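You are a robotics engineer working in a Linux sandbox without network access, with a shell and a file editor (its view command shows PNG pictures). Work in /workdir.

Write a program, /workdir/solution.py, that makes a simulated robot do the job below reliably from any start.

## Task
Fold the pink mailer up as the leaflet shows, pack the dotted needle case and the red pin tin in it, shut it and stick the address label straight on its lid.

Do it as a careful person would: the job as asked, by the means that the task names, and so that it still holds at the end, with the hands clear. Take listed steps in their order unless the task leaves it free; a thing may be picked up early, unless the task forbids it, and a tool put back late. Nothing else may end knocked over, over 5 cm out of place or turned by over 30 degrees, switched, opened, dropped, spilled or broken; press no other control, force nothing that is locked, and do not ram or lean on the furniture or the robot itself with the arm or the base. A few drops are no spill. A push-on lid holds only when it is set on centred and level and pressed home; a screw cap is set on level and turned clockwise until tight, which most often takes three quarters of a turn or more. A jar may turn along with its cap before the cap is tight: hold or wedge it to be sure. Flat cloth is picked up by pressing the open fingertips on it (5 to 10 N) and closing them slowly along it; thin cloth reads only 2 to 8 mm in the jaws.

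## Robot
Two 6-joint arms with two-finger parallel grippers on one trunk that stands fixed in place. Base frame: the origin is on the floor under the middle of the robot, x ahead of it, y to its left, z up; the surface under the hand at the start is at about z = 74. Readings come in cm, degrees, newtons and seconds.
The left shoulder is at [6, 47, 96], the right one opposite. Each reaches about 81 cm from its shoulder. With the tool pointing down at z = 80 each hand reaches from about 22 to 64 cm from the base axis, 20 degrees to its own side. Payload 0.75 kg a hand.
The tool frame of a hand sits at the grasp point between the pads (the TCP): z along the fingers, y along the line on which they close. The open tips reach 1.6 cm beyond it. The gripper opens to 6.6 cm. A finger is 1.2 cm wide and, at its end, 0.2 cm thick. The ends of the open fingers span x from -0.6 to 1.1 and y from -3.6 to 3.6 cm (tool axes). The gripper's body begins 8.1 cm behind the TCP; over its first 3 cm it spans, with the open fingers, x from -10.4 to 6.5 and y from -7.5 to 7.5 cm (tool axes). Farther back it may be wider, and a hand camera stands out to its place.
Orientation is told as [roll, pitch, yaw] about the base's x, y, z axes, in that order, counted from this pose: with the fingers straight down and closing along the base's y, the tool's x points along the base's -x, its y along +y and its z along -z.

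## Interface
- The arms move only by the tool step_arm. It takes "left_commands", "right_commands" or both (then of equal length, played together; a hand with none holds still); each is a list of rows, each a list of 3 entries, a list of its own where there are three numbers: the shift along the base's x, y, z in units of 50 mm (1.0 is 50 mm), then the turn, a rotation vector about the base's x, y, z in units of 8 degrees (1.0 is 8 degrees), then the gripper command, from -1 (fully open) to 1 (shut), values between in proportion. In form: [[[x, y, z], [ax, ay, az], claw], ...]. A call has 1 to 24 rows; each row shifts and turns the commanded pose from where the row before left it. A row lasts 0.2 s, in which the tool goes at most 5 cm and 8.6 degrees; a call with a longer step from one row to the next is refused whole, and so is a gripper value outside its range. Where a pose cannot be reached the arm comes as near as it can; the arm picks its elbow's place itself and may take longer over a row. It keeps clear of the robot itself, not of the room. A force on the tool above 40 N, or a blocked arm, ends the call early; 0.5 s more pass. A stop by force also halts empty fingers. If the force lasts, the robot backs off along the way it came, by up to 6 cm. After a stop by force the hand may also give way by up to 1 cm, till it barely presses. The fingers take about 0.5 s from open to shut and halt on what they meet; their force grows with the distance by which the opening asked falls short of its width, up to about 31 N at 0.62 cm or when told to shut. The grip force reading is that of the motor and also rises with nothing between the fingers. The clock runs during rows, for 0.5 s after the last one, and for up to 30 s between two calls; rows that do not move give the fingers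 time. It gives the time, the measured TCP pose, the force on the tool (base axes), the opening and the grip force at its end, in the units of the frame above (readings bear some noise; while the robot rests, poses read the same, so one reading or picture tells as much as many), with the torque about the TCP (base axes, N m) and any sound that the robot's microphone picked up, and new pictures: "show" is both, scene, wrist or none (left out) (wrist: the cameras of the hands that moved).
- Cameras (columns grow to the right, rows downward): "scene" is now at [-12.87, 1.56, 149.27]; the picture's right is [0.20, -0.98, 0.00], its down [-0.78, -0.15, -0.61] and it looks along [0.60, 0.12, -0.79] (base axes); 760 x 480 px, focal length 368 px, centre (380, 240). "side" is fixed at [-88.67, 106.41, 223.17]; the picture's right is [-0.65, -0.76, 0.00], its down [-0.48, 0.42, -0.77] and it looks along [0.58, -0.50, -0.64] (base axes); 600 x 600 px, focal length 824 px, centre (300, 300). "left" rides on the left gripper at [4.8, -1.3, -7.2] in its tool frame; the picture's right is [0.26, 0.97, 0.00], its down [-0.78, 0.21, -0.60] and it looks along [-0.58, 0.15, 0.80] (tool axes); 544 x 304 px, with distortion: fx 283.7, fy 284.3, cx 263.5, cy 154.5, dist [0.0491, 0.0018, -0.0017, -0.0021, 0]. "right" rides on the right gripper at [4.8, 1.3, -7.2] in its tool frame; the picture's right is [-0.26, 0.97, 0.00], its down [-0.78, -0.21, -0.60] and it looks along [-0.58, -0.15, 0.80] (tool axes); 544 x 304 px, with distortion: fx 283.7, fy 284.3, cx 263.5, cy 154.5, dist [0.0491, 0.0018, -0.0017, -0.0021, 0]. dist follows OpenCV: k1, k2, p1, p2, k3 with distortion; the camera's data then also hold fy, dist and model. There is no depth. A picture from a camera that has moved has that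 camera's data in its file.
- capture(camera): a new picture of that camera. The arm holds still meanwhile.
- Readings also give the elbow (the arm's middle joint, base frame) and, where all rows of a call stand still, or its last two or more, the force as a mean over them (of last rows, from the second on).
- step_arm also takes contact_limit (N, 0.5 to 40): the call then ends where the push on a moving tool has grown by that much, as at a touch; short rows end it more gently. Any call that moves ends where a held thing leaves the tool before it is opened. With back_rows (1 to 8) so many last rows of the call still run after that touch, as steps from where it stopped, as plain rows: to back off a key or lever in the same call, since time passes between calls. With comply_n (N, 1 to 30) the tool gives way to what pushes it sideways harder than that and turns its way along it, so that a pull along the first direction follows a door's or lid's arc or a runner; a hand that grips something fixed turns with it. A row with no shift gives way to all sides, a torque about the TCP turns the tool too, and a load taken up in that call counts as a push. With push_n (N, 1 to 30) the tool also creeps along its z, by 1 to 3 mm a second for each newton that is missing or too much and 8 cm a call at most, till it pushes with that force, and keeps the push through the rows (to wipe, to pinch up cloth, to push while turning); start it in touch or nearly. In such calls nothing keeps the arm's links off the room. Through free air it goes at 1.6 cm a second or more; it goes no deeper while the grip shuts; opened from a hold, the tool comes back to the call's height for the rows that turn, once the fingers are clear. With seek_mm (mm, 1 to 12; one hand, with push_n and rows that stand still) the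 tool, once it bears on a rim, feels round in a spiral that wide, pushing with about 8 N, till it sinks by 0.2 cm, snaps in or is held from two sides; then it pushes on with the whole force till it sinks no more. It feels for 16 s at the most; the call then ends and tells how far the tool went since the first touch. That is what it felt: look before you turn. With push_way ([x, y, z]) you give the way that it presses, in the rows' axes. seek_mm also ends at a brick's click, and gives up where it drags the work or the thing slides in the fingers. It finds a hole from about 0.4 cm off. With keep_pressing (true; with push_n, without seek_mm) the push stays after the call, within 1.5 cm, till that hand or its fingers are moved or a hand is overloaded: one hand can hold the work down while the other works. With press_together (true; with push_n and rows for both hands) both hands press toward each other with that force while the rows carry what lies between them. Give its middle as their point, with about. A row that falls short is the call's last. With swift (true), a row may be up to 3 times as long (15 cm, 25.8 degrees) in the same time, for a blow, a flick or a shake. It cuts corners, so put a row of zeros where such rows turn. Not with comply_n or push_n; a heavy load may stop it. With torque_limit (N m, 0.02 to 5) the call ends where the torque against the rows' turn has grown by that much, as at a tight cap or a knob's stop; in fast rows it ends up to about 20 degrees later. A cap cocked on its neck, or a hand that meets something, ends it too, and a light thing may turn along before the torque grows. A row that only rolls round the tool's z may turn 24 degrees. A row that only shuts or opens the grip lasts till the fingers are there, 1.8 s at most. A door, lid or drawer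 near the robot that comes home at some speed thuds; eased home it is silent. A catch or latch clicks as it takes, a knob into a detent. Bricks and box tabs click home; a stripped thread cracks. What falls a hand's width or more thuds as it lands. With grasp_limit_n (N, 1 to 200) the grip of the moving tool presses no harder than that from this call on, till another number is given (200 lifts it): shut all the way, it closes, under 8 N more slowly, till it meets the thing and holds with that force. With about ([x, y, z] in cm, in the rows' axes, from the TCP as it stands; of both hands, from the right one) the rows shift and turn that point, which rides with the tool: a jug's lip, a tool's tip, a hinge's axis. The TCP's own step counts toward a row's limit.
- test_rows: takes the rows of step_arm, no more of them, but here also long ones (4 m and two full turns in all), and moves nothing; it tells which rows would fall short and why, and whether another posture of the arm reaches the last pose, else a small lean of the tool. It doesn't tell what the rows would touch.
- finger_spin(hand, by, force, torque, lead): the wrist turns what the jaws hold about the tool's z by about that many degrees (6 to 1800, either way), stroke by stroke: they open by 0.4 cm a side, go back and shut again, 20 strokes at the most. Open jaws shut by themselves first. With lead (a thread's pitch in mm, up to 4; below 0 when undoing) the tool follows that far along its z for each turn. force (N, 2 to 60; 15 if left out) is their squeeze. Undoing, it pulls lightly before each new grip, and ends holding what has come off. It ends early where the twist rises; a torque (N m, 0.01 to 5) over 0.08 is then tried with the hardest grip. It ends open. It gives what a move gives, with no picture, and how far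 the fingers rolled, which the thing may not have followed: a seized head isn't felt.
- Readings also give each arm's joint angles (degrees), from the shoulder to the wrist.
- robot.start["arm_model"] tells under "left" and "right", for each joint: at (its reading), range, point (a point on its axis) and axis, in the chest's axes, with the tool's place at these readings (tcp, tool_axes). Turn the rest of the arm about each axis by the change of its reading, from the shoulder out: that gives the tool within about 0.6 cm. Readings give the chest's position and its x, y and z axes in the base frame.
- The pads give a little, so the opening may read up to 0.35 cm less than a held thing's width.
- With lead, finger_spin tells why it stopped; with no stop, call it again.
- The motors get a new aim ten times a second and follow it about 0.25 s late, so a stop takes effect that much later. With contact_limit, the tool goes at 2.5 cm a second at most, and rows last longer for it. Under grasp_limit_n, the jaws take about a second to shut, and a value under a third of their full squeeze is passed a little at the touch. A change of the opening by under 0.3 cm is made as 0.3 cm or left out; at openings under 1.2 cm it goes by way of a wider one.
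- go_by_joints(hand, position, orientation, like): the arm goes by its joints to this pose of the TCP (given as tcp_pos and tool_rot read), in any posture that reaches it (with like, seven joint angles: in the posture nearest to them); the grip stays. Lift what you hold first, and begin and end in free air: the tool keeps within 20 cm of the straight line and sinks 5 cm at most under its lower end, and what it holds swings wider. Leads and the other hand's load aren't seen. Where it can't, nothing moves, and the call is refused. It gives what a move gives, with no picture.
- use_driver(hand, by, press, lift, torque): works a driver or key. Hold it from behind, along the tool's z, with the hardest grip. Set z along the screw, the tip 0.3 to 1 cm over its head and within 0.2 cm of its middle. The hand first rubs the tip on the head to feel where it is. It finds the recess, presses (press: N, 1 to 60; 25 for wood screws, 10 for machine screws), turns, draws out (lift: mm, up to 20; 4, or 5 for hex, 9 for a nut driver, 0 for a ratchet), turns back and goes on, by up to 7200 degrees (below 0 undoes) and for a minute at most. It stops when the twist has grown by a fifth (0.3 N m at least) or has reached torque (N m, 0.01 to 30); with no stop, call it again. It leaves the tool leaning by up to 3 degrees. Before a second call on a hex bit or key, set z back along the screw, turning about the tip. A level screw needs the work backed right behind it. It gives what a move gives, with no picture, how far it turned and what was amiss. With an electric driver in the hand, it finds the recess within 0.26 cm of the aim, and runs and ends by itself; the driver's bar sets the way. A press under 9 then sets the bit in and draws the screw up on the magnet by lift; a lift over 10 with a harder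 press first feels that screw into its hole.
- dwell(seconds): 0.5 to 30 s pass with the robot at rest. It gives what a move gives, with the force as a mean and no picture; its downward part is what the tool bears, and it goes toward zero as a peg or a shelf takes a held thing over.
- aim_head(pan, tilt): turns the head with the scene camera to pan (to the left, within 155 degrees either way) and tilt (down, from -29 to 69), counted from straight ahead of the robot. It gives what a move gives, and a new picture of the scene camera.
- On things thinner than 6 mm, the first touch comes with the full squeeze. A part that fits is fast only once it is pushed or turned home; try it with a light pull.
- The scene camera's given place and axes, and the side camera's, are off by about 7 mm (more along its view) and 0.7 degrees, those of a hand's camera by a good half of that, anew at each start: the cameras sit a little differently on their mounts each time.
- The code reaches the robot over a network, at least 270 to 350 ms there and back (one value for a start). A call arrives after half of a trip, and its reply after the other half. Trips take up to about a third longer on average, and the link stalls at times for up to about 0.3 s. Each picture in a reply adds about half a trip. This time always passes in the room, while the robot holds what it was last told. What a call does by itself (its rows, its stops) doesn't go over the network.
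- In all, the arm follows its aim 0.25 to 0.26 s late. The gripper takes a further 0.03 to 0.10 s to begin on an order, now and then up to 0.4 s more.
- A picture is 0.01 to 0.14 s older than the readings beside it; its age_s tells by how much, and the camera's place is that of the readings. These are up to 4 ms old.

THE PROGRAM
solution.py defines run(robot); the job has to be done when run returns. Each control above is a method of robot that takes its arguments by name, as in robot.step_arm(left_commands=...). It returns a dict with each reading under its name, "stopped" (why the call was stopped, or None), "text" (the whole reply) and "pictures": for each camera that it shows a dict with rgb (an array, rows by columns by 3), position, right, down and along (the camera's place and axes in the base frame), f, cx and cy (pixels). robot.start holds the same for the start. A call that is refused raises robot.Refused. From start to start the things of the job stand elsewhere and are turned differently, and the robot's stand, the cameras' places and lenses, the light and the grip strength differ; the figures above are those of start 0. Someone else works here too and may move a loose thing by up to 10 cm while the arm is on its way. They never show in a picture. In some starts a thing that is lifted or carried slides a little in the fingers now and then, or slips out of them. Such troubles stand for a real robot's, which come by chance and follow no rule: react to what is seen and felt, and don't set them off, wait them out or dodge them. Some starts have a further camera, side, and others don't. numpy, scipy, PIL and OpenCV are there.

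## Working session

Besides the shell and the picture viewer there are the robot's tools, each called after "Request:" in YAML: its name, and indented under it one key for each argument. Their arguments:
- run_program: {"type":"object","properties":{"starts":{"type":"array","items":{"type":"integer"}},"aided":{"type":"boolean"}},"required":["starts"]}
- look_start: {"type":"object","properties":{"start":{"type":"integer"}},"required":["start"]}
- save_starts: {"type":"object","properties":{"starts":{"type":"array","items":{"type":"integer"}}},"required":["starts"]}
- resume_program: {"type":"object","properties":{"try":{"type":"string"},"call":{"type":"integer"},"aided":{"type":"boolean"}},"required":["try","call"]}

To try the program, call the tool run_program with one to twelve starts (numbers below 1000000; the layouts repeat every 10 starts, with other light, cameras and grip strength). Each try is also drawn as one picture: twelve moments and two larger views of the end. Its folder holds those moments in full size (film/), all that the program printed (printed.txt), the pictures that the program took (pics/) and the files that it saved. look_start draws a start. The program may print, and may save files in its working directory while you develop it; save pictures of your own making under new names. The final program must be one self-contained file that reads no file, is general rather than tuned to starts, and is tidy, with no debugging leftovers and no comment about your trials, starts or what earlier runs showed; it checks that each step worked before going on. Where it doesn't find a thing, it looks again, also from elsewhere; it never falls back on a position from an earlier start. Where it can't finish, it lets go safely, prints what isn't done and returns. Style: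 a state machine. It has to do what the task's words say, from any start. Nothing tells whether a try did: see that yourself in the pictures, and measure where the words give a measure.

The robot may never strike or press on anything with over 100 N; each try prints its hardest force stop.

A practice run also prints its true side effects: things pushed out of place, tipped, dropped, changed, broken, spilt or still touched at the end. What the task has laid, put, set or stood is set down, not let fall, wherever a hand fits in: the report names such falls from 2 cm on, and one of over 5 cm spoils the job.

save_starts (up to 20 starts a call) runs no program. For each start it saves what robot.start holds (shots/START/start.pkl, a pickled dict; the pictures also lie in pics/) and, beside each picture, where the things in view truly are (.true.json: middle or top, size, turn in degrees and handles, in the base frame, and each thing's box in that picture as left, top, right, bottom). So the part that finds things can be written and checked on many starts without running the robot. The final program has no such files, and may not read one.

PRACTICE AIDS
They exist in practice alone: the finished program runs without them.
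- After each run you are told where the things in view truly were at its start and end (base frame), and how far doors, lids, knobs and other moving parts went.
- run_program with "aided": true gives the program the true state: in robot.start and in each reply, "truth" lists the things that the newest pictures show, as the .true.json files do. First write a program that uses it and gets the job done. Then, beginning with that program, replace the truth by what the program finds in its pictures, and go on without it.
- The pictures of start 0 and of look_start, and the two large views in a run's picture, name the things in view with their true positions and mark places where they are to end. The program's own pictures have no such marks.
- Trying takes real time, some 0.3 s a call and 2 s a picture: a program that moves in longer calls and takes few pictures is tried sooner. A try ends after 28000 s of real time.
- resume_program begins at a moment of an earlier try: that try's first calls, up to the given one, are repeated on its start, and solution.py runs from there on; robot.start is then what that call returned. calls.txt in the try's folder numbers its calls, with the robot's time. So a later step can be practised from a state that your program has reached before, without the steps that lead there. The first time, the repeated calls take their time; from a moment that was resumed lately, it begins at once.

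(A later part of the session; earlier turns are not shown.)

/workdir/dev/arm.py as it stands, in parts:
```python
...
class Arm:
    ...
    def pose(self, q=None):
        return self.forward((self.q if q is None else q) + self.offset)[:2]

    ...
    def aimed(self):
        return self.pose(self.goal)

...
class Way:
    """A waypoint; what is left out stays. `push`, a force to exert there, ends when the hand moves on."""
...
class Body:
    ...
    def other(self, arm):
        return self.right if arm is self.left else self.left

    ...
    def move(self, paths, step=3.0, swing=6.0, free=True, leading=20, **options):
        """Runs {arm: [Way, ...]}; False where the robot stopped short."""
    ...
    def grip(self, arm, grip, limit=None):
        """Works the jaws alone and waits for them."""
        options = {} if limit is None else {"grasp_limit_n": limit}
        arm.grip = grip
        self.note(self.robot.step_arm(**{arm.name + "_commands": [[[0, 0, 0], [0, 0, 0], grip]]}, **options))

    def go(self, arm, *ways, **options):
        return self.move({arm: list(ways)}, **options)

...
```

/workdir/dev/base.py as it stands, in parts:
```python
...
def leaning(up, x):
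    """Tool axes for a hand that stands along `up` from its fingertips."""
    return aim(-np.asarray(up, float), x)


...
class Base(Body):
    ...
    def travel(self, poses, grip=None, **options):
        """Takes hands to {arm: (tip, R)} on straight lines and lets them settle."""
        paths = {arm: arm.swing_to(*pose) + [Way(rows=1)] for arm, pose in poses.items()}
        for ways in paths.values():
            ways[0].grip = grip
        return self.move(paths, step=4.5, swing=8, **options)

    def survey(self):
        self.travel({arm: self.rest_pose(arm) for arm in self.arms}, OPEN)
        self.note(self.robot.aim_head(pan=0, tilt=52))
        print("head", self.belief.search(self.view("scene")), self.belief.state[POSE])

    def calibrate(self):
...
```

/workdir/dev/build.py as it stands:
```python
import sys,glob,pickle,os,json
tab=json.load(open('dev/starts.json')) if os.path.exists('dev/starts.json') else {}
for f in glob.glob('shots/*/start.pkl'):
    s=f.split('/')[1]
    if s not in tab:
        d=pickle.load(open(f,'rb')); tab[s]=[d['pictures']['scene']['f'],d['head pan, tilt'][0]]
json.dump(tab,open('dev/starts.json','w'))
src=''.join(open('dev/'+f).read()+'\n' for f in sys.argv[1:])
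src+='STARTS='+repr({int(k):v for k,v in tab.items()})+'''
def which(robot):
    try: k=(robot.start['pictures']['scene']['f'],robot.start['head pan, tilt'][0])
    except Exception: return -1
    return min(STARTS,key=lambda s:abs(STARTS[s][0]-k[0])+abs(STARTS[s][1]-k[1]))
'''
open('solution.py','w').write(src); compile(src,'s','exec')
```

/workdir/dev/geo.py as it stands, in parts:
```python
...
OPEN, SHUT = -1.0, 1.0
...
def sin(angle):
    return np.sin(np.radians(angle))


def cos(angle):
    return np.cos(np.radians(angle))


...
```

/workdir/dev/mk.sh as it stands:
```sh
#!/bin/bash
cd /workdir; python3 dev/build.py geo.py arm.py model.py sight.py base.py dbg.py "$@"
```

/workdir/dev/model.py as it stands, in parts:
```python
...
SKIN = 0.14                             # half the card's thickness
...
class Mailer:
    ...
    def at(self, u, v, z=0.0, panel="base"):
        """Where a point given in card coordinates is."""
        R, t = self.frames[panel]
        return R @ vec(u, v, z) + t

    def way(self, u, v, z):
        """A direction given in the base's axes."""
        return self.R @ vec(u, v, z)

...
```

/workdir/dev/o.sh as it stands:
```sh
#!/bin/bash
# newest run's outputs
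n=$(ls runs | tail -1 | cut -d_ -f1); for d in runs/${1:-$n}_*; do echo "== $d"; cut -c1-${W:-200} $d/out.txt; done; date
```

```bash
cd /workdir; W=260 dev/o.sh
```

```text
== runs/026_start5
model head 0.9933774834437086 [ 38.25  -9.71  75.21 -90.3 ]
('back ear', 1) E slide [-0.08 -0.08 -0.13] [ 1.2 -2.6  1.9] shut [-0.2   0.73  0.14] 2.94 8 3: [-3.39 -0.26  3.67] 0.35 -1 6: [-4.39 -0.04  6.7 ] 0.0 => [2] 0.96
('back ear', -1) A slide [-0.14  0.38 -0.22] [ 8.73 -6.16  5.6 ] shut [-0.18  0.96 -0.26] 4.98 7 3: [-2.64 -0.15  2.84] 2.86 -1 6: [-5.01 -0.01  6.4 ] 0.0 => [5] 0.98
('front ear', 1) B slide [-0.02  0.38 -0.08] [ 5.1  -2.39  1.6 ] shut [-0.12  0.48 -0.1 ] 6.06 6 3: [-2.64  0.06  4.07] 2.32 0 6: [-4.67  0.17  7.52] 0.0 => [0] 0.94
('front ear', -1) C slide [-0.02  0.1  -0.18] [ 6.91 -2.38  2.7 ] shut [-0.05  0.16 -0.2 ] 6.29 7 3: [-1.59  0.01  3.33] 4.64 -2 6: [-4.2   0.09  6.79] 1.25 => [0] 0.97
('inner', 1) D slide [ 0.08  0.02 -0.14] [ 5.6 -2.4  0.5] shut [ 0.02  0.18 -0.15] 5.66 9 3: [-2.88  0.22  3.74] 2.78 -1 6: [-5.02  0.02  6.71] 0.0 => [0, 1, 0] 0.95
('inner', -1) E slide [ 0.04  0.14 -0.19] [ 8.53 -5.26  4.5 ] shut [-0.05  0.27 -0.23] 5.97 10 3: [-1.96  0.05  3.54] 4.05 -2 6: [-4.31  0.14  7.01] 1.15 => [2, 1, 0] 1.0
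   ! 64 left hand out of reach, approached as far as the arm can: row 4 (row 4: joint 2 at its end (1 is at the shoulder); short by 1.2 cm and 2.0 degrees)
front A slide [ 0.14  0.33 -0.18] [4.1 4.2 2.9] shut [-0.01  0.09 -0.21] 5.44 7 3: [-2.7   0.38  3.42] 2.03 0 6: [-4.66  0.26  6.7 ] 0.0 => [0] 1.0
real 685
== runs/026_start7
model head 0.9967213114754099 [ 34.4    1.33  75.01 -94.27]
('back ear', 1) A slide [-0.16  0.13 -0.19] [ 5.52 -3.76  3.  ] shut [-0.24  0.25 -0.23] 5.92 8 3: [-2.51 -0.05  3.34] 2.98 0 6: [-4.84  0.06  6.46] 0.0 => [3] 0.98
('back ear', -1) C slide [-0.08 -0.08  0.04] [ 3.32 -3.76  1.2 ] shut [-0.16  0.22  0.02] 5.52 5 3: [-1.81 -0.23  3.32] 3.84 1 6: [-3.98 -0.07  6.63] 1.15 => [2] 1.0
('front ear', 1) B slide [-0.26  0.07 -0.04] [ 3.22 -1.35  1.1 ] shut [-0.33  0.09  0.03] 6.11 5 3: [-2.94  0.09  4.6 ] 1.8 -1 6: [-4.65  0.31  7.95] 0.0 => [1] 0.93
('front ear', -1) D slide [ 0.04  0.1  -0.04] [ 7.38 -3.    0.8 ] shut [ 0.    0.16 -0.05] 6.2 8 3: [-2.26  0.04  3.62] 3.66 0 6: [-4.93  0.05  6.81] 0.0 => [7] 0.9
('inner', 1) E slide [-0.06 -0.02 -0.09] [ 7.75 -2.66  6.9 ] shut [-0.08  0.01 -0.09] 6.08 9 3: [-1.99  0.07  3.82] 3.66 -1 6: [-4.    0.02  7.06] 1.24 => [1, 1, 0] 1.0
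('inner', -1) A slide [ 0.11 -0.01  0.06] [ 6.36 -4.34  2.  ] shut [0.03 0.02 0.04] 6.29 8 3: [-1.98 -0.05  3.83] 4.19 0 6: [-4.88  0.05  7.21] 0.0 => [-1, 1, 0] 0.92
   ! 66 right hand out of reach, approached as far as the arm can: row 2 (row 2: the arm would meet the robot's body; short by 0.8 cm and 0.0 degrees)
   ! 67 right hand out of reach, approached as far as the arm can: row 1 (row 1: the arm would meet the robot's body; short by 0.0 cm and 0.0 degrees)
front B slide [0.54 0.24 2.02] [ 0.04 -0.4   1.5 ] shut [-2.44  0.29  3.32] 0.0 0 3: [-3.35  0.26  4.1 ] 0.0 0 6: [-4.29  0.15  7.13] 0.0 => [0] 1.0
real 685
== runs/026_start9
model head 0.9966996699669967 [ 39.41   0.18  75.31 -92.09]
('back ear', 1) C slide [-0.13  0.03 -0.24] [ 2.8  -3.22  1.4 ] shut [-0.35  0.52 -0.25] 4.57 7 3: [-2.32 -0.19  3.09] 2.92 0 6: [-4.5  -0.09  6.13] 0.0 => [2] 0.96
('back ear', -1) D slide [-0.1   0.12 -0.16] [ 6.92 -7.66  4.4 ] shut [-0.25  0.48 -0.19] 4.64 10 3: [-3.23 -0.2   3.13] 2.14 1 6: [-5.16  0.14  6.6 ] 0.0 => [5] 0.99
('front ear', 1) E slide [-0.11  0.13 -0.13] [ 3.68 -1.4   0.4 ] shut [-0.2   0.27 -0.17] 5.51 7 3: [-2.08 -0.01  3.76] 3.37 0 6: [-4.56  0.11  7.22] 0.0 => [1] 0.9
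('front ear', -1) A slide [ 0.05 -0.05 -0.04] [ 6.21 -4.1   3.2 ] shut [-0.   -0.01 -0.03] 6.3 6 3: [-2.34 -0.18  3.7 ] 3.33 -1 6: [-4.82  0.01  7.03] 0.0 => [0] 0.95
('inner', 1) B slide [-0.04  0.24 -0.13] [ 5.68 -1.29  1.1 ] shut [-0.11  0.32 -0.1 ] 6.37 6 3: [-3.   -0.08  4.28] 2.03 -1 6: [-4.78 -0.02  7.55] 0.0 => [1, 1, 1] 0.95
('inner', -1) C slide [ 0.22  0.01 -0.06] [ 3.85 -2.9   0.5 ] shut [ 0.16  0.13 -0.01] 6.14 6 3: [-1.48  0.04  3.57] 4.55 -1 6: [-4.01  0.05  6.95] 1.26 => [0, 1, 0] 1.0
front D slide [ 0.2  -0.14 -0.18] [5.98 7.65 3.8 ] shut [ 0.13 -0.53 -0.19] 4.3 8 3: [-3.3   0.2   2.95] 2.16 0 6: [-5.28  0.05  6.06] 0.0 => [2] 1.0
real 686
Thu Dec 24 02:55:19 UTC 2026
```

```bash
cd /workdir; cat > dev/e20.py <<'E'
TN={("back ear",1):'right back ear',("back ear",-1):'left back ear',("front ear",1):'right front ear',("front ear",-1):'left front ear',"front":"front wall"}
def main(robot):
    b=Base(robot); L,R=b.arms; s=which(robot.r)
    b.survey(); b.calibrate()
    seq=iter({7:[(6,4,1),(30,4,1),(15,9,1),(15,4,0)],9:[(30,9,1),(6,9,1),(45,4,1),(15,4,1)],5:[(15,9,0),(45,9,1),(30,4,0),(6,4,0)]}[s])
    jobs=[(("front ear",1),12.68,-7.7,(1,0)),(("front ear",-1),-12.68,-7.7,(-1,0)),(("back ear",1),12.68,7.0,(1,0)),(("back ear",-1),-12.68,7.0,(-1,0))]
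    for (name,eu,ev,o) in jobs:
        tilt,jaw,fb=next(seq)
        box=b.box; side=np.sign(eu); arm=R if side>0 else L; oth=b.other(arm); out=box.way(*o,0); along=box.v if o[0] else box.u
        Rr=leaning(Z*cos(tilt)+out*sin(tilt),-along); y=Rr[:,1]*np.sign(Rr[:,1]@out)
        hold=box.at(-5*side,ev,SKIN); Rh=leaning(Z*cos(25)-out*sin(25),out)
        edge=box.at(eu,ev,-SKIN); p=edge+.7*out-3.3*y
        b.move({a:[Way(a.aimed[0]+Z*max(0,84-a.tip[2]))] for a in b.arms})
        b.travel({oth:(hold+3*Z,Rh),arm:(p+3*Z,Rr)},OPEN); oth.grip=SHUT
        b.move({oth:[Way(hold,rows=3),Way(push=-22*Z,rows=2)],arm:[Way(p+.5*Z,rows=3)]},grasp_limit_n=200)
        F=np.array([out,along,Z])
        def ft():
            tip,A=arm.pose(); return F@(tip+A[:,1]*np.sign(A[:,1]@out)*arm.width/2-edge)
        a0=p+.5*Z-1.3*out
        b.go(arm,Way(rows=5),Way(a0,rows=11),Way(rows=2),free=False,push_n=3,push_way=[0,0,-1])
        b.grip(arm,SHUT,jaw); t0=ft(); print(name,(tilt,jaw,fb),t0,F@arm.force,arm.width)
        ang=lambda:T['pink mailer '+TN[name]]['now']; best=0; line=[]
        for k in range(30):
            f=F@arm.force; d=.25*Z if ang()<20 else .4*Z
            if arm.width<3: d=d-.35*out
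            b.go(arm,Way(arm.aimed[0]+d+fb*np.clip(.07*f[1],-.3,.3)*along,rows=2),free=False,leading=0)
            t=ft(); a=ang(); f=F@arm.force; best=max(best,a)
            if t[2]-t0[2]>.05 or a>.5: line.append(f"{a:.0f}:{t[2]-t0[2]-4.73*sin(a):.2f},{t[0]-t0[0]+4.73*(1-cos(a)):.2f},{t[1]-t0[1]:.1f}|{f[0]:.0f},{f[1]:.0f}")
            if a<best-3 or t[2]-t0[2]-4.73*sin(a)>.7 or a>55: break
        print('  ',' '.join(line),'w',arm.width)
        b.move({oth:[Way(rows=3),Way(hold+3*Z)],arm:[Way(arm.tip+2*out+1*Z,grip=OPEN,rows=3),Way(arm.tip+5*out+5*Z)]},grasp_limit_n=200)
E
dev/mk.sh e20.py
```

```text
(no output)
```

Request:
run_program:
  starts: [7,9,5]
  aided: true

```text
start 7: the program ran to its end; ended at 175 s after 80 calls; force stops 1, the hardest at 42 N; side effects: none; picture: runs/027_start7/film.png
truly, at the start (base frame, cm): pink mailer middle [34.7, 1.0, 75.0], turned -95.0 degrees; dotted needle case middle [54.7, 28.7, 75.7], turned 35.0 degrees; pink mailer inside top [35.1, 1.0, 75.2], turned -95.0 degrees; red pin tin middle [31.1, 30.2, 75.7], turned 161.0 degrees; address label middle [40.8, -32.6, 82.4], turned -91.0 degrees; pink mailer left inner wall middle [36.2, 18.1, 75.0], turned to -0.0 degrees (shut 90.0, open 0.0); pink mailer left wall top middle [35.9, 15.2, 75.0], turned to -0.0 degrees (shut 90.0, open 0.0); pink mailer left outer wall middle [35.7, 12.1, 75.0], turned to 0.0 degrees (shut 90.0, open 0.0); pink mailer right wall top middle [33.5, -13.1, 75.0], turned to -0.0 degrees (shut 90.0, open 0.0); pink mailer left back ear middle [43.3, 10.6, 75.0], turned to 0.0 degrees (shut 90.0, open 0.0); pink mailer right outer wall middle [33.8, -10.0, 75.0], turned to 0.0 degrees (shut 90.0, open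 0.0); pink mailer right inner wall middle [33.3, -16.1, 75.0], turned to -0.0 degrees (shut 90.0, open 0.0); pink mailer left front ear middle [27.9, 11.9, 75.0], turned to -0.0 degrees (shut 90.0, open 0.0); pink mailer right front ear middle [26.1, -8.5, 75.0], turned to -0.0 degrees (shut 90.0, open 0.0); pink mailer right back ear middle [41.6, -9.8, 75.0], turned to 0.0 degrees (shut 90.0, open 0.0); black project board middle [40.9, -3.6, 74.4], turned -91.0 degrees
truly, at the end (base frame, cm): pink mailer middle [35.1, 1.0, 75.0], turned -94.0 degrees; dotted needle case middle [54.7, 28.8, 75.7], turned 35.0 degrees; pink mailer inside top [35.5, 1.0, 75.2], turned -94.0 degrees; red pin tin middle [31.2, 30.2, 75.7], turned 161.0 degrees; address label middle [40.8, -32.6, 82.4], turned -91.0 degrees; pink mailer right back ear middle [42.1, -9.2, 76.4], turned to 37.7 degrees (shut 90.0, open 0.0); black project board middle [40.9, -3.6, 74.4], turned -91.0 degrees; pink mailer back wall middle [43.0, 0.5, 75.0], turned to 0.1 degrees (shut 90.0, open 0.0); pink mailer right outer wall middle [34.3, -10.0, 75.1], turned to 0.3 degrees (shut 90.0, open 0.0); pink mailer left back ear middle [43.5, 10.3, 76.2], turned to 32.3 degrees (shut 90.0, open 0.0); pink mailer right lid wing middle [50.1, -9.2, 75.1], turned to 0.2 degrees (shut 90.0, open 0.0); pink mailer right wall top middle [34.1, -13.1, 75.1], turned to -0.0 degrees (shut 90.0, open 0.0); pink mailer lid middle [50.7, -0.1, 75.1], turned to 0.1 degrees (shut 90.0, open 0.0); pink mailer left wall top middle [36.1, 15.2, 75.1], turned to -0.0 degrees (shut 90.0, open 0.0); pink mailer left inner wall middle [36.3, 18.2, 75.1], turned to -0.0 degrees (shut 90.0, open 0.0); pink mailer left outer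 wall middle [35.9, 12.1, 75.1], turned to 0.1 degrees (shut 90.0, open 0.0)
truly, parts that move: pink mailer left inner wall turns from 90 (shut) to 0 (open) degrees: -0 at the start, -0 to -0 on the way, -0 at the end; pink mailer left wall top turns from 90 (shut) to 0 (open) degrees: -0 at the start, -0 to -0 on the way, -0 at the end; pink mailer left outer wall turns from 90 (shut) to 0 (open) degrees: 0 at the start, 0 to 0.5 on the way, 0.1 at the end; pink mailer right wall top turns from 90 (shut) to 0 (open) degrees: -0 at the start, -0 to -0 on the way, -0 at the end; pink mailer left back ear turns from 90 (shut) to 0 (open) degrees: 0 at the start, 0 to 62.2 on the way, 32.3 at the end; pink mailer right outer wall turns from 90 (shut) to 0 (open) degrees: 0 at the start, 0 to 0.3 on the way, 0.3 at the end; pink mailer right inner wall turns from 90 (shut) to 0 (open) degrees: -0 at the start, -0 to -0 on the way, -0 at the end; pink mailer left front ear turns from 90 (shut) to 0 (open) degrees: -0 at the start, -0 to 2.6 on the way, 0.8 at the end

start 9: the program ran to its end; ended at 176 s after 78 calls; force stops 1, the hardest at 40 N; side effects: none; picture: runs/027_start9/film.png
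truly, at the start (base frame, cm): pink mailer middle [40.2, 1.2, 75.0], turned -92.0 degrees; dotted needle case middle [63.4, 25.4, 75.7], turned -116.0 degrees; pink mailer inside top [40.6, 1.2, 75.2], turned -92.0 degrees; red pin tin middle [31.4, 24.9, 75.7], turned -109.0 degrees; address label middle [46.9, -28.0, 82.4], turned -92.0 degrees; pink mailer right front ear middle [32.2, -8.8, 75.0], turned to -0.0 degrees (shut 90.0, open 0.0); pink mailer right outer wall middle [39.9, -9.8, 75.0], turned to 0.0 degrees (shut 90.0, open 0.0); pink mailer right wall top middle [39.8, -12.9, 75.0], turned to -0.0 degrees (shut 90.0, open 0.0); pink mailer right inner wall middle [39.7, -15.9, 75.0], turned to -0.0 degrees (shut 90.0, open 0.0); pink mailer front wall middle [32.3, 1.5, 75.0], turned to 0.0 degrees (shut 90.0, open 0.0); pink mailer right back ear middle [47.7, -9.2, 75.0], turned to 0.0 degrees (shut 90.0, open 0.0); pink mailer back wall middle [48.1, 1.0, 75.0], turned to -0.0 degrees (shut 90.0, open 0.0); black project board middle [47.2, 1.0, 74.4], turned -92.0 degrees; pink mailer left front ear middle [32.7, 11.7, 75.0], turned to -0.0 degrees (shut 90.0, open 0.0); pink mailer left inner wall middle [40.7, 18.4, 75.0], turned to -0.0 degrees (shut 90.0, open 0.0); pink mailer right lid wing middle [55.6, -8.4, 75.0], turned to 0.0 degrees (shut 90.0, open 0.0)
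truly, at the end (base frame, cm): pink mailer middle [40.3, 1.2, 75.0], turned -93.0 degrees; dotted needle case middle [63.4, 25.4, 75.7], turned -116.0 degrees; pink mailer inside top [40.7, 1.1, 75.2], turned -93.0 degrees; red pin tin middle [31.4, 24.9, 75.7], turned -109.0 degrees; address label middle [46.7, -28.4, 82.4], turned -89.0 degrees; pink mailer right back ear middle [47.6, -9.4, 75.1], turned to 0.2 degrees (shut 90.0, open 0.0); pink mailer back wall middle [48.2, 0.8, 75.0], turned to 0.0 degrees (shut 90.0, open 0.0); black project board middle [47.2, 1.0, 74.4], turned -92.0 degrees; pink mailer left back ear middle [48.6, 11.0, 75.0], turned to 0.0 degrees (shut 90.0, open 0.0); pink mailer right outer wall middle [39.8, -9.9, 75.1], turned to 0.1 degrees (shut 90.0, open 0.0); pink mailer left wall top middle [41.0, 15.3, 75.1], turned to -0.0 degrees (shut 90.0, open 0.0); pink mailer left inner wall middle [41.1, 18.3, 75.1], turned to -0.0 degrees (shut 90.0, open 0.0); pink mailer right lid wing middle [55.6, -8.7, 75.1], turned to 0.1 degrees (shut 90.0, open 0.0); pink mailer left outer wall middle [40.8, 12.2, 75.1], turned to 0.1 degrees (shut 90.0, open 0.0); pink mailer lid middle [56.0, 0.4, 75.1], turned to 0.0 degrees (shut 90.0, open 0.0); pink mailer right wall top middle [39.7, -13.0, 75.1], turned to -0.0 degrees (shut 90.0, open 0.0)
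truly, parts that move: pink mailer right front ear turns from 90 (shut) to 0 (open) degrees: -0 at the start, -0 to 33.8 on the way, 33.8 at the end; pink mailer right outer wall turns from 90 (shut) to 0 (open) degrees: 0 at the start, 0 to 0.1 on the way, 0.1 at the end; pink mailer right wall top turns from 90 (shut) to 0 (open) degrees: -0 at the start, -0 to -0 on the way, -0 at the end; pink mailer right inner wall turns from 90 (shut) to 0 (open) degrees: -0 at the start, -0 to -0 on the way, -0 at the end; pink mailer front wall turns from 90 (shut) to 0 (open) degrees: 0 at the start, 0 to 0.1 on the way, 0 at the end; pink mailer right back ear turns from 90 (shut) to 0 (open) degrees: 0 at the start, -0.1 to 0.2 on the way, 0.2 at the end; pink mailer back wall turns from 90 (shut) to 0 (open) degrees: -0 at the start, -0 to 0.1 on the way, 0 at the end; pink mailer left front ear turns from 90 (shut) to 0 (open) degrees: -0 at the start, -0 to 48.1 on the way, 37.7 at the end

start 5: the program ran to its end; ended at 144 s after 63 calls; force stops 1, the hardest at 42 N; side effects: order box back is still touched; picture: runs/027_start5/film.png
truly, at the start (base frame, cm): pink mailer middle [39.4, -9.0, 75.0], turned -90.0 degrees; dotted needle case middle [58.7, 27.3, 75.7], turned 93.0 degrees; pink mailer inside top [39.8, -9.0, 75.2], turned -90.0 degrees; red pin tin middle [42.6, 28.8, 75.3], turned 34.0 degrees; address label middle [47.1, -37.9, 82.4], turned -90.0 degrees; pink mailer right front ear middle [31.7, -19.2, 75.0], turned to -0.0 degrees (shut 90.0, open 0.0); pink mailer front wall middle [31.6, -9.0, 75.0], turned to 0.0 degrees (shut 90.0, open 0.0); pink mailer right outer wall middle [39.5, -20.1, 75.0], turned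 to -0.0 degrees (shut 90.0, open 0.0); pink mailer right wall top middle [39.5, -23.2, 75.0], turned to -0.0 degrees (shut 90.0, open 0.0); pink mailer right inner wall middle [39.5, -26.2, 75.0], turned to -0.0 degrees (shut 90.0, open 0.0); pink mailer left front ear middle [31.6, 1.2, 75.0], turned to -0.0 degrees (shut 90.0, open 0.0); pink mailer right back ear middle [47.2, -19.2, 75.0], turned to 0.0 degrees (shut 90.0, open 0.0); pink mailer left inner wall middle [39.3, 8.2, 75.0], turned to -0.0 degrees (shut 90.0, open 0.0); pink mailer back wall middle [47.3, -8.9, 75.0], turned to -0.0 degrees (shut 90.0, open 0.0); black project board middle [46.4, -8.9, 74.4], turned -90.0 degrees; pink mailer left wall top middle [39.4, 5.2, 75.0], turned to -0.0 degrees (shut 90.0, open 0.0)
truly, at the end (base frame, cm): pink mailer middle [39.8, -9.7, 75.0], turned -93.0 degrees; dotted needle case middle [58.8, 27.4, 75.7], turned 93.0 degrees; pink mailer inside top [40.2, -9.7, 75.2], turned -93.0 degrees; red pin tin middle [42.7, 28.8, 75.3], turned 34.0 degrees; address label middle [47.1, -37.9, 82.4], turned -90.0 degrees; pink mailer right back ear middle [47.1, -20.3, 75.0], turned to 0.1 degrees (shut 90.0, open 0.0); pink mailer back wall middle [47.7, -10.1, 75.0], turned to 0.0 degrees (shut 90.0, open 0.0); black project board middle [46.4, -8.9, 74.4], turned -90.0 degrees; pink mailer right outer wall middle [39.3, -20.8, 75.0], turned to 0.0 degrees (shut 90.0, open 0.0); pink mailer left back ear middle [48.0, 0.2, 75.0], turned to 0.1 degrees (shut 90.0, open 0.0); pink mailer right wall top middle [39.2, -23.9, 75.0], turned to -0.0 degrees (shut 90.0, open 0.0); pink mailer left inner wall middle [40.6, 7.5, 75.1], turned to -0.0 degrees (shut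 90.0, open 0.0); pink mailer left wall top middle [40.4, 4.5, 75.1], turned to -0.0 degrees (shut 90.0, open 0.0); pink mailer right lid wing middle [55.1, -19.6, 75.1], turned to 0.1 degrees (shut 90.0, open 0.0); pink mailer left outer wall middle [40.3, 1.4, 75.1], turned to 0.2 degrees (shut 90.0, open 0.0); pink mailer lid middle [55.4, -10.4, 75.0], turned to 0.0 degrees (shut 90.0, open 0.0)
truly, parts that move: pink mailer right front ear turns from 90 (shut) to 0 (open) degrees: -0 at the start, -0 to 48.3 on the way, 38 at the end; pink mailer front wall turns from 90 (shut) to 0 (open) degrees: 0 at the start, 0 to 0.1 on the way, 0 at the end; pink mailer right outer wall turns from 90 (shut) to 0 (open) degrees: -0 at the start, -0 to 0.1 on the way, 0 at the end; pink mailer right wall top turns from 90 (shut) to 0 (open) degrees: -0 at the start, -0 to -0 on the way, -0 at the end; pink mailer right inner wall turns from 90 (shut) to 0 (open) degrees: -0 at the start, -0 to -0 on the way, -0 at the end; pink mailer left front ear turns from 90 (shut) to 0 (open) degrees: -0 at the start, -0 to 11.9 on the way, 11.9 at the end; pink mailer right back ear turns from 90 (shut) to 0 (open) degrees: 0 at the start, 0 to 0.1 on the way, 0.1 at the end; pink mailer left inner wall turns from 90 (shut) to 0 (open) degrees: -0 at the start, -0 to -0 on the way, -0 at the end
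```

```bash
cd /workdir; W=700 dev/o.sh
```

```text
== runs/027_start5
model head 0.9966887417218543 [ 38.22  -9.71  75.21 -90.33]
('front ear', 1) (15, 9, 0) [-0.11  0.26 -0.11] [12.9  -4.01  3.9 ] 4.9
   1:-0.00,-0.07,0.0|12,3 2:-0.01,-0.09,0.0|11,1 5:-0.03,-0.09,0.0|11,1 9:-0.02,-0.08,0.0|10,1 12:-0.02,-0.08,0.0|11,0 16:-0.01,-0.12,0.0|11,1 19:-0.04,-0.15,0.0|12,-0 24:-0.04,-0.15,0.1|13,-1 27:-0.05,-0.14,0.0|14,-2 34:-0.02,-0.17,0.1|16,-4 48:-0.02,-0.18,0.1|16,-6 41:1.70,-3.52,-0.3|2,-1 w 1.33
('front ear', -1) (45, 9, 1) [0.01 1.56 0.62] [16.6  -3.59  2.8 ] 3.28
   ! 43 stopped in row 2 (right hand): the force on the tool passed its limit at 42 N (the readings are from after the stop); the commanded pose is now the measured one
   8:-0.61,0.04,0.1|16,0 10:-0.62,0.01,0.1|22,-3 10:-0.61,-0.02,0.1|20,-3 10:-0.61,-0.03,0.2|21,-2 10:-0.63,-0.05,0.2|22,-2 10:-0.63,-0.09,0.2|27,-4 10:-0.62,-0.09,0.3|28,-4 10:-0.61,-0.11,0.4|29,-2 11:-0.60,-0.14,0.4|32,-3 12:-0.63,-0.23,0.5|34,-4 12:0.77,-1.11,0.7|1,0 w 1.89
('back ear', 1) (30, 4, 0) [-3.53 -0.    1.61] [-0.  -0.5  0. ] 0.02
   -0:0.11,-0.61,-0.2|0,-2 -0:0.27,-0.96,-0.2|0,-1 -0:0.48,-1.36,-0.1|1,-2 -0:0.58,-1.63,-0.2|1,-1 -0:0.75,-1.94,-0.2|1,-1 w 0.02
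   ! 60 left hand out of reach, approached as far as the arm can: row 9 (row 9: joint 2 at its end (1 is at the shoulder); short by 0.2 cm and 0.0 degrees)
('back ear', -1) (6, 4, 0) [-3.15  0.15  1.6 ] [-1.7  0.5  0. ] 0.0
   ! 62 left hand out of reach, approached as far as the arm can: row 2 (row 2: joint 2 at its end (1 is at the shoulder); short by 1.1 cm and 1.0 degrees)
   0:0.95,-0.34,0.2|-2,3 w 0.0
real 411
== runs/027_start7
model head 0.9967213114754099 [ 34.39   1.43  75.   -94.28]
('front ear', 1) (6, 4, 1) [-0.19  0.07 -0.16] [ 5.98 -2.02  3.8 ] 6.39
   0:0.04,-0.04,-0.0|6,0 0:0.04,-0.05,-0.0|4,1 1:0.03,-0.08,-0.0|5,0 2:0.01,-0.05,-0.0|5,0 5:-0.00,-0.04,0.0|4,1 8:0.03,-0.06,-0.0|5,0 12:0.03,-0.09,-0.0|6,-0 14:0.02,-0.07,0.0|6,-1 19:0.02,-0.06,0.0|5,-0 24:0.03,-0.04,-0.0|6,-1 32:0.05,-0.06,0.0|6,-0 38:0.05,-0.03,-0.0|5,1 48:0.06,-0.05,-0.0|6,-1 66:0.08,-0.02,0.0|5,-0 w 1.55
('front ear', -1) (30, 4, 1) [0.15 0.41 0.09] [ 8.61 -1.4   2.3 ] 6.32
   1:0.00,-0.01,0.1|8,-0 1:0.00,0.00,0.1|6,1 1:0.02,-0.03,-0.1|7,-0 3:0.03,-0.05,-0.1|6,0 1:1.05,-1.43,-0.8|-1,-0 w 4.5
('back ear', 1) (15, 9, 1) [-0.27  0.71 -0.16] [12.87 -4.07  5.8 ] 4.03
   ! 58 stopped in row 2 (left hand): the force on the tool passed its limit at 42 N (the readings are from after the stop); the commanded pose is now the measured one
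   2:0.01,-0.06,0.0|14,-2 4:0.02,-0.09,0.1|14,-3 6:-0.00,-0.09,0.1|15,-4 8:-0.01,-0.10,0.1|18,-4 9:-0.00,-0.14,0.1|17,-2 13:-0.01,-0.17,0.2|21,-4 15:0.01,-0.19,0.2|21,-3 18:-0.03,-0.20,0.2|23,-4 20:0.01,-0.24,0.3|24,-4 38:1.79,-3.25,0.1|-0,2 w 1.58
('back ear', -1) (15, 4, 0) [0.2  0.24 0.01] [ 7.02 -3.78  3.5 ] 6.04
   1:-0.04,-0.01,0.1|6,-3 1:-0.04,-0.02,0.1|6,-3 2:-0.04,-0.05,0.2|7,0 2:-0.04,-0.05,0.2|5,0 3:-0.05,-0.09,0.2|5,-0 5:-0.03,-0.07,0.1|7,1 5:-0.03,-0.08,0.1|6,0 8:-0.05,-0.07,0.2|6,2 12:-0.03,-0.07,0.2|5,2 15:-0.04,-0.07,0.2|5,1 17:-0.06,-0.09,0.2|5,1 23:-0.02,-0.11,0.2|6,-1 32:-0.01,-0.12,0.2|6,-0 45:-0.01,-0.09,0.3|8,-1 62:0.01,-0.10,0.2|6,-1 w 1.15
real 523
== runs/027_start9
model head 0.9966996699669967 [ 39.4    0.19  75.31 -92.08]
('front ear', 1) (30, 9, 1) [-0.26  1.34  0.48] [12.54  2.1   2.6 ] 3.67
   5:-0.37,-0.03,-0.0|15,1 5:-0.37,-0.06,-0.0|15,-0 6:-0.37,-0.08,0.0|15,-1 7:-0.38,-0.12,-0.0|16,-0 8:-0.37,-0.11,0.0|15,-2 9:-0.37,-0.14,0.0|19,-1 10:-0.39,-0.18,0.0|21,-2 10:-0.38,-0.20,0.1|23,-3 11:-0.35,-0.24,0.1|25,-3 12:-0.37,-0.27,0.1|28,-3 15:-0.36,-0.36,0.2|29,-4 17:-0.37,-0.38,0.2|29,-2 34:1.49,-4.96,-2.9|-0,0 w 2.29
('front ear', -1) (6, 9, 1) [ 0.28  0.16 -0.04] [12.5 -6.6  9.4] 5.56
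   1:0.03,-0.04,0.1|10,-0 1:0.04,-0.04,0.0|9,2 4:0.03,-0.05,0.1|10,1 6:0.02,-0.07,0.1|12,-1 10:0.03,-0.05,0.1|12,-0 15:0.02,-0.04,0.2|10,-2 20:0.01,-0.07,0.2|11,-0 26:0.02,-0.07,0.2|10,-1 35:0.04,-0.08,0.2|12,-2 48:0.06,-0.05,0.2|11,-3 42:1.70,-3.43,-0.4|1,-1 w 0.0
   ! 49 stopped in row 5 (right hand): the force on the tool passed its limit at 40 N (the readings are from after the stop); the commanded pose is now the measured one
('back ear', 1) (45, 4, 1) [-3.28 -0.16  2.22] [-1.35 -1.74  2.  ] 0.0
   0:0.06,-0.03,0.1|1,-2 0:0.23,-0.93,-0.3|0,-2 0:0.31,-1.30,-0.5|1,-1 0:0.46,-1.61,-0.5|1,-1 0:0.52,-1.86,-0.7|1,-1 0:0.77,-2.25,-0.6|1,-1 w 0.0
('back ear', -1) (15, 4, 1) [-0.08  0.5  -0.07] [ 7.18 -4.03  5.4 ] 5.42
   1:0.00,-0.02,0.0|6,-1 1:-0.00,-0.02,0.0|4,3 2:-0.01,-0.03,0.0|6,0 3:-0.00,-0.07,0.0|5,-0 4:-0.01,-0.07,0.0|6,1 6:-0.01,-0.07,0.0|5,2 9:-0.02,-0.09,0.0|6,-2 10:-0.01,-0.11,0.0|5,-1 -0:1.86,-2.73,-1.0|-2,3 w 2.03
real 521
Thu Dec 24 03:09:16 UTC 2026
```

View /workdir/tmp/a.png

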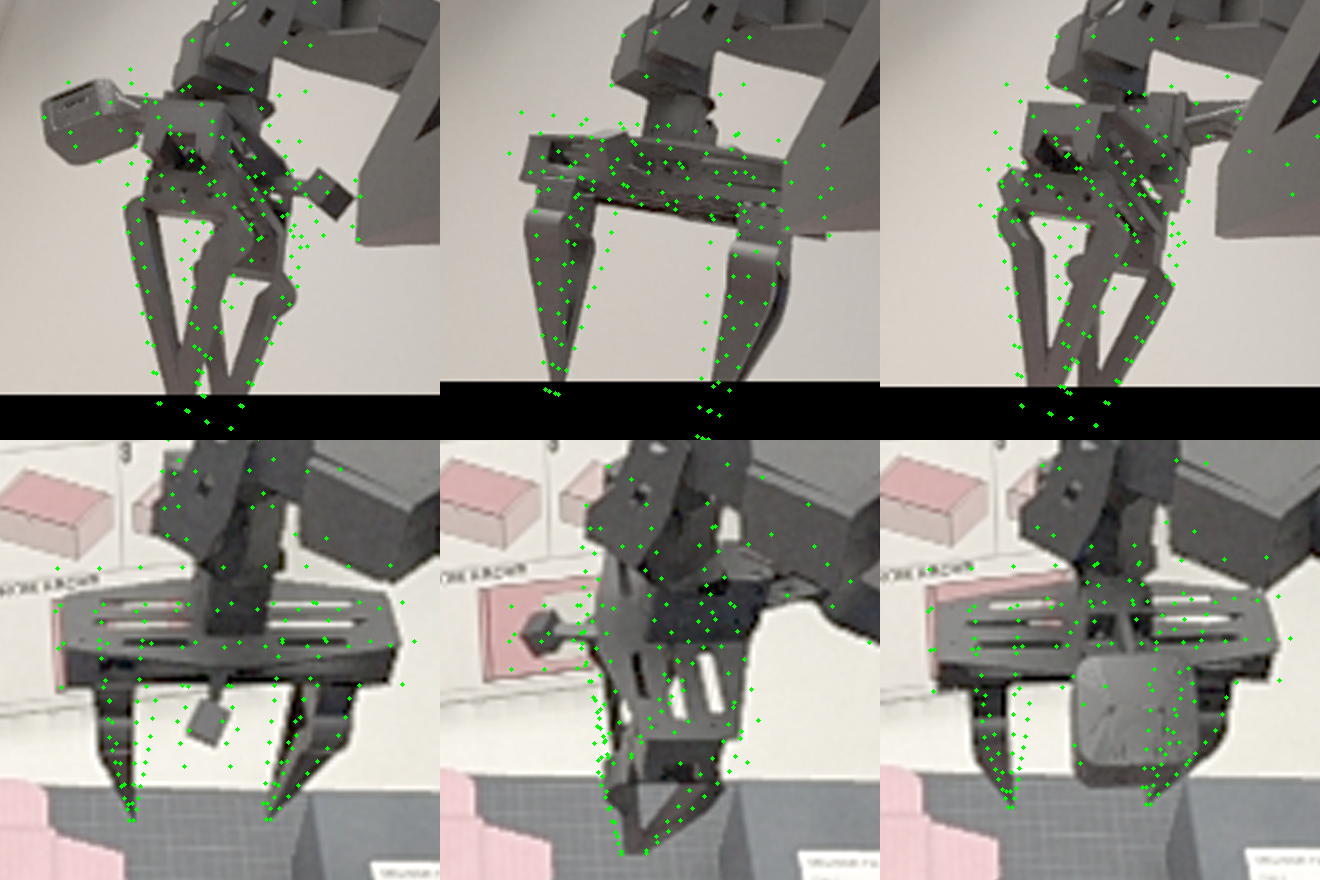

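```bash
cd /workdir; ls; ls dev; wc -l dev/*.py; cat dev/mk.sh
```

```text
dev
pics
runs
shots
solution.py
start0
tmp
arm.py
base.py
build.py
bundle.py
cam.py
dbg.py
e1.py
e10.py
e11.py
e12.py
e13.py
e14.py
e15.py
e16.py
e17.py
e18.py
e19.py
e2.py
e20.py
e3.py
e4.py
e5.py
e6.py
e7.py
e8.py
e9.py
fake.py
fitoff.py
geo.py
hull.py
kin.py
lg.py
lib0.py
mk.sh
model.py
mont.py
o.sh
off.py
show.sh
sight.py
starts.json
  222 dev/arm.py
   67 dev/base.py
   15 dev/build.py
   89 dev/bundle.py
   24 dev/cam.py
   31 dev/dbg.py
   26 dev/e1.py
   19 dev/e10.py
   27 dev/e11.py
   37 dev/e12.py
   27 dev/e13.py
   15 dev/e14.py
   22 dev/e15.py
   44 dev/e16.py
   37 dev/e17.py
   33 dev/e18.py
   32 dev/e19.py
   27 dev/e2.py
   31 dev/e20.py
   13 dev/e3.py
    8 dev/e4.py
   30 dev/e5.py
   29 dev/e6.py
   29 dev/e7.py
   23 dev/e8.py
   27 dev/e9.py
    2 dev/fake.py
   23 dev/fitoff.py
   76 dev/geo.py
   11 dev/hull.py
   26 dev/kin.py
    7 dev/lg.py
  104 dev/lib0.py
  126 dev/model.py
   19 dev/mont.py
   24 dev/off.py
  267 dev/sight.py
 1669 total
#!/bin/bash
cd /workdir; python3 dev/build.py geo.py arm.py model.py sight.py base.py dbg.py "$@"
```

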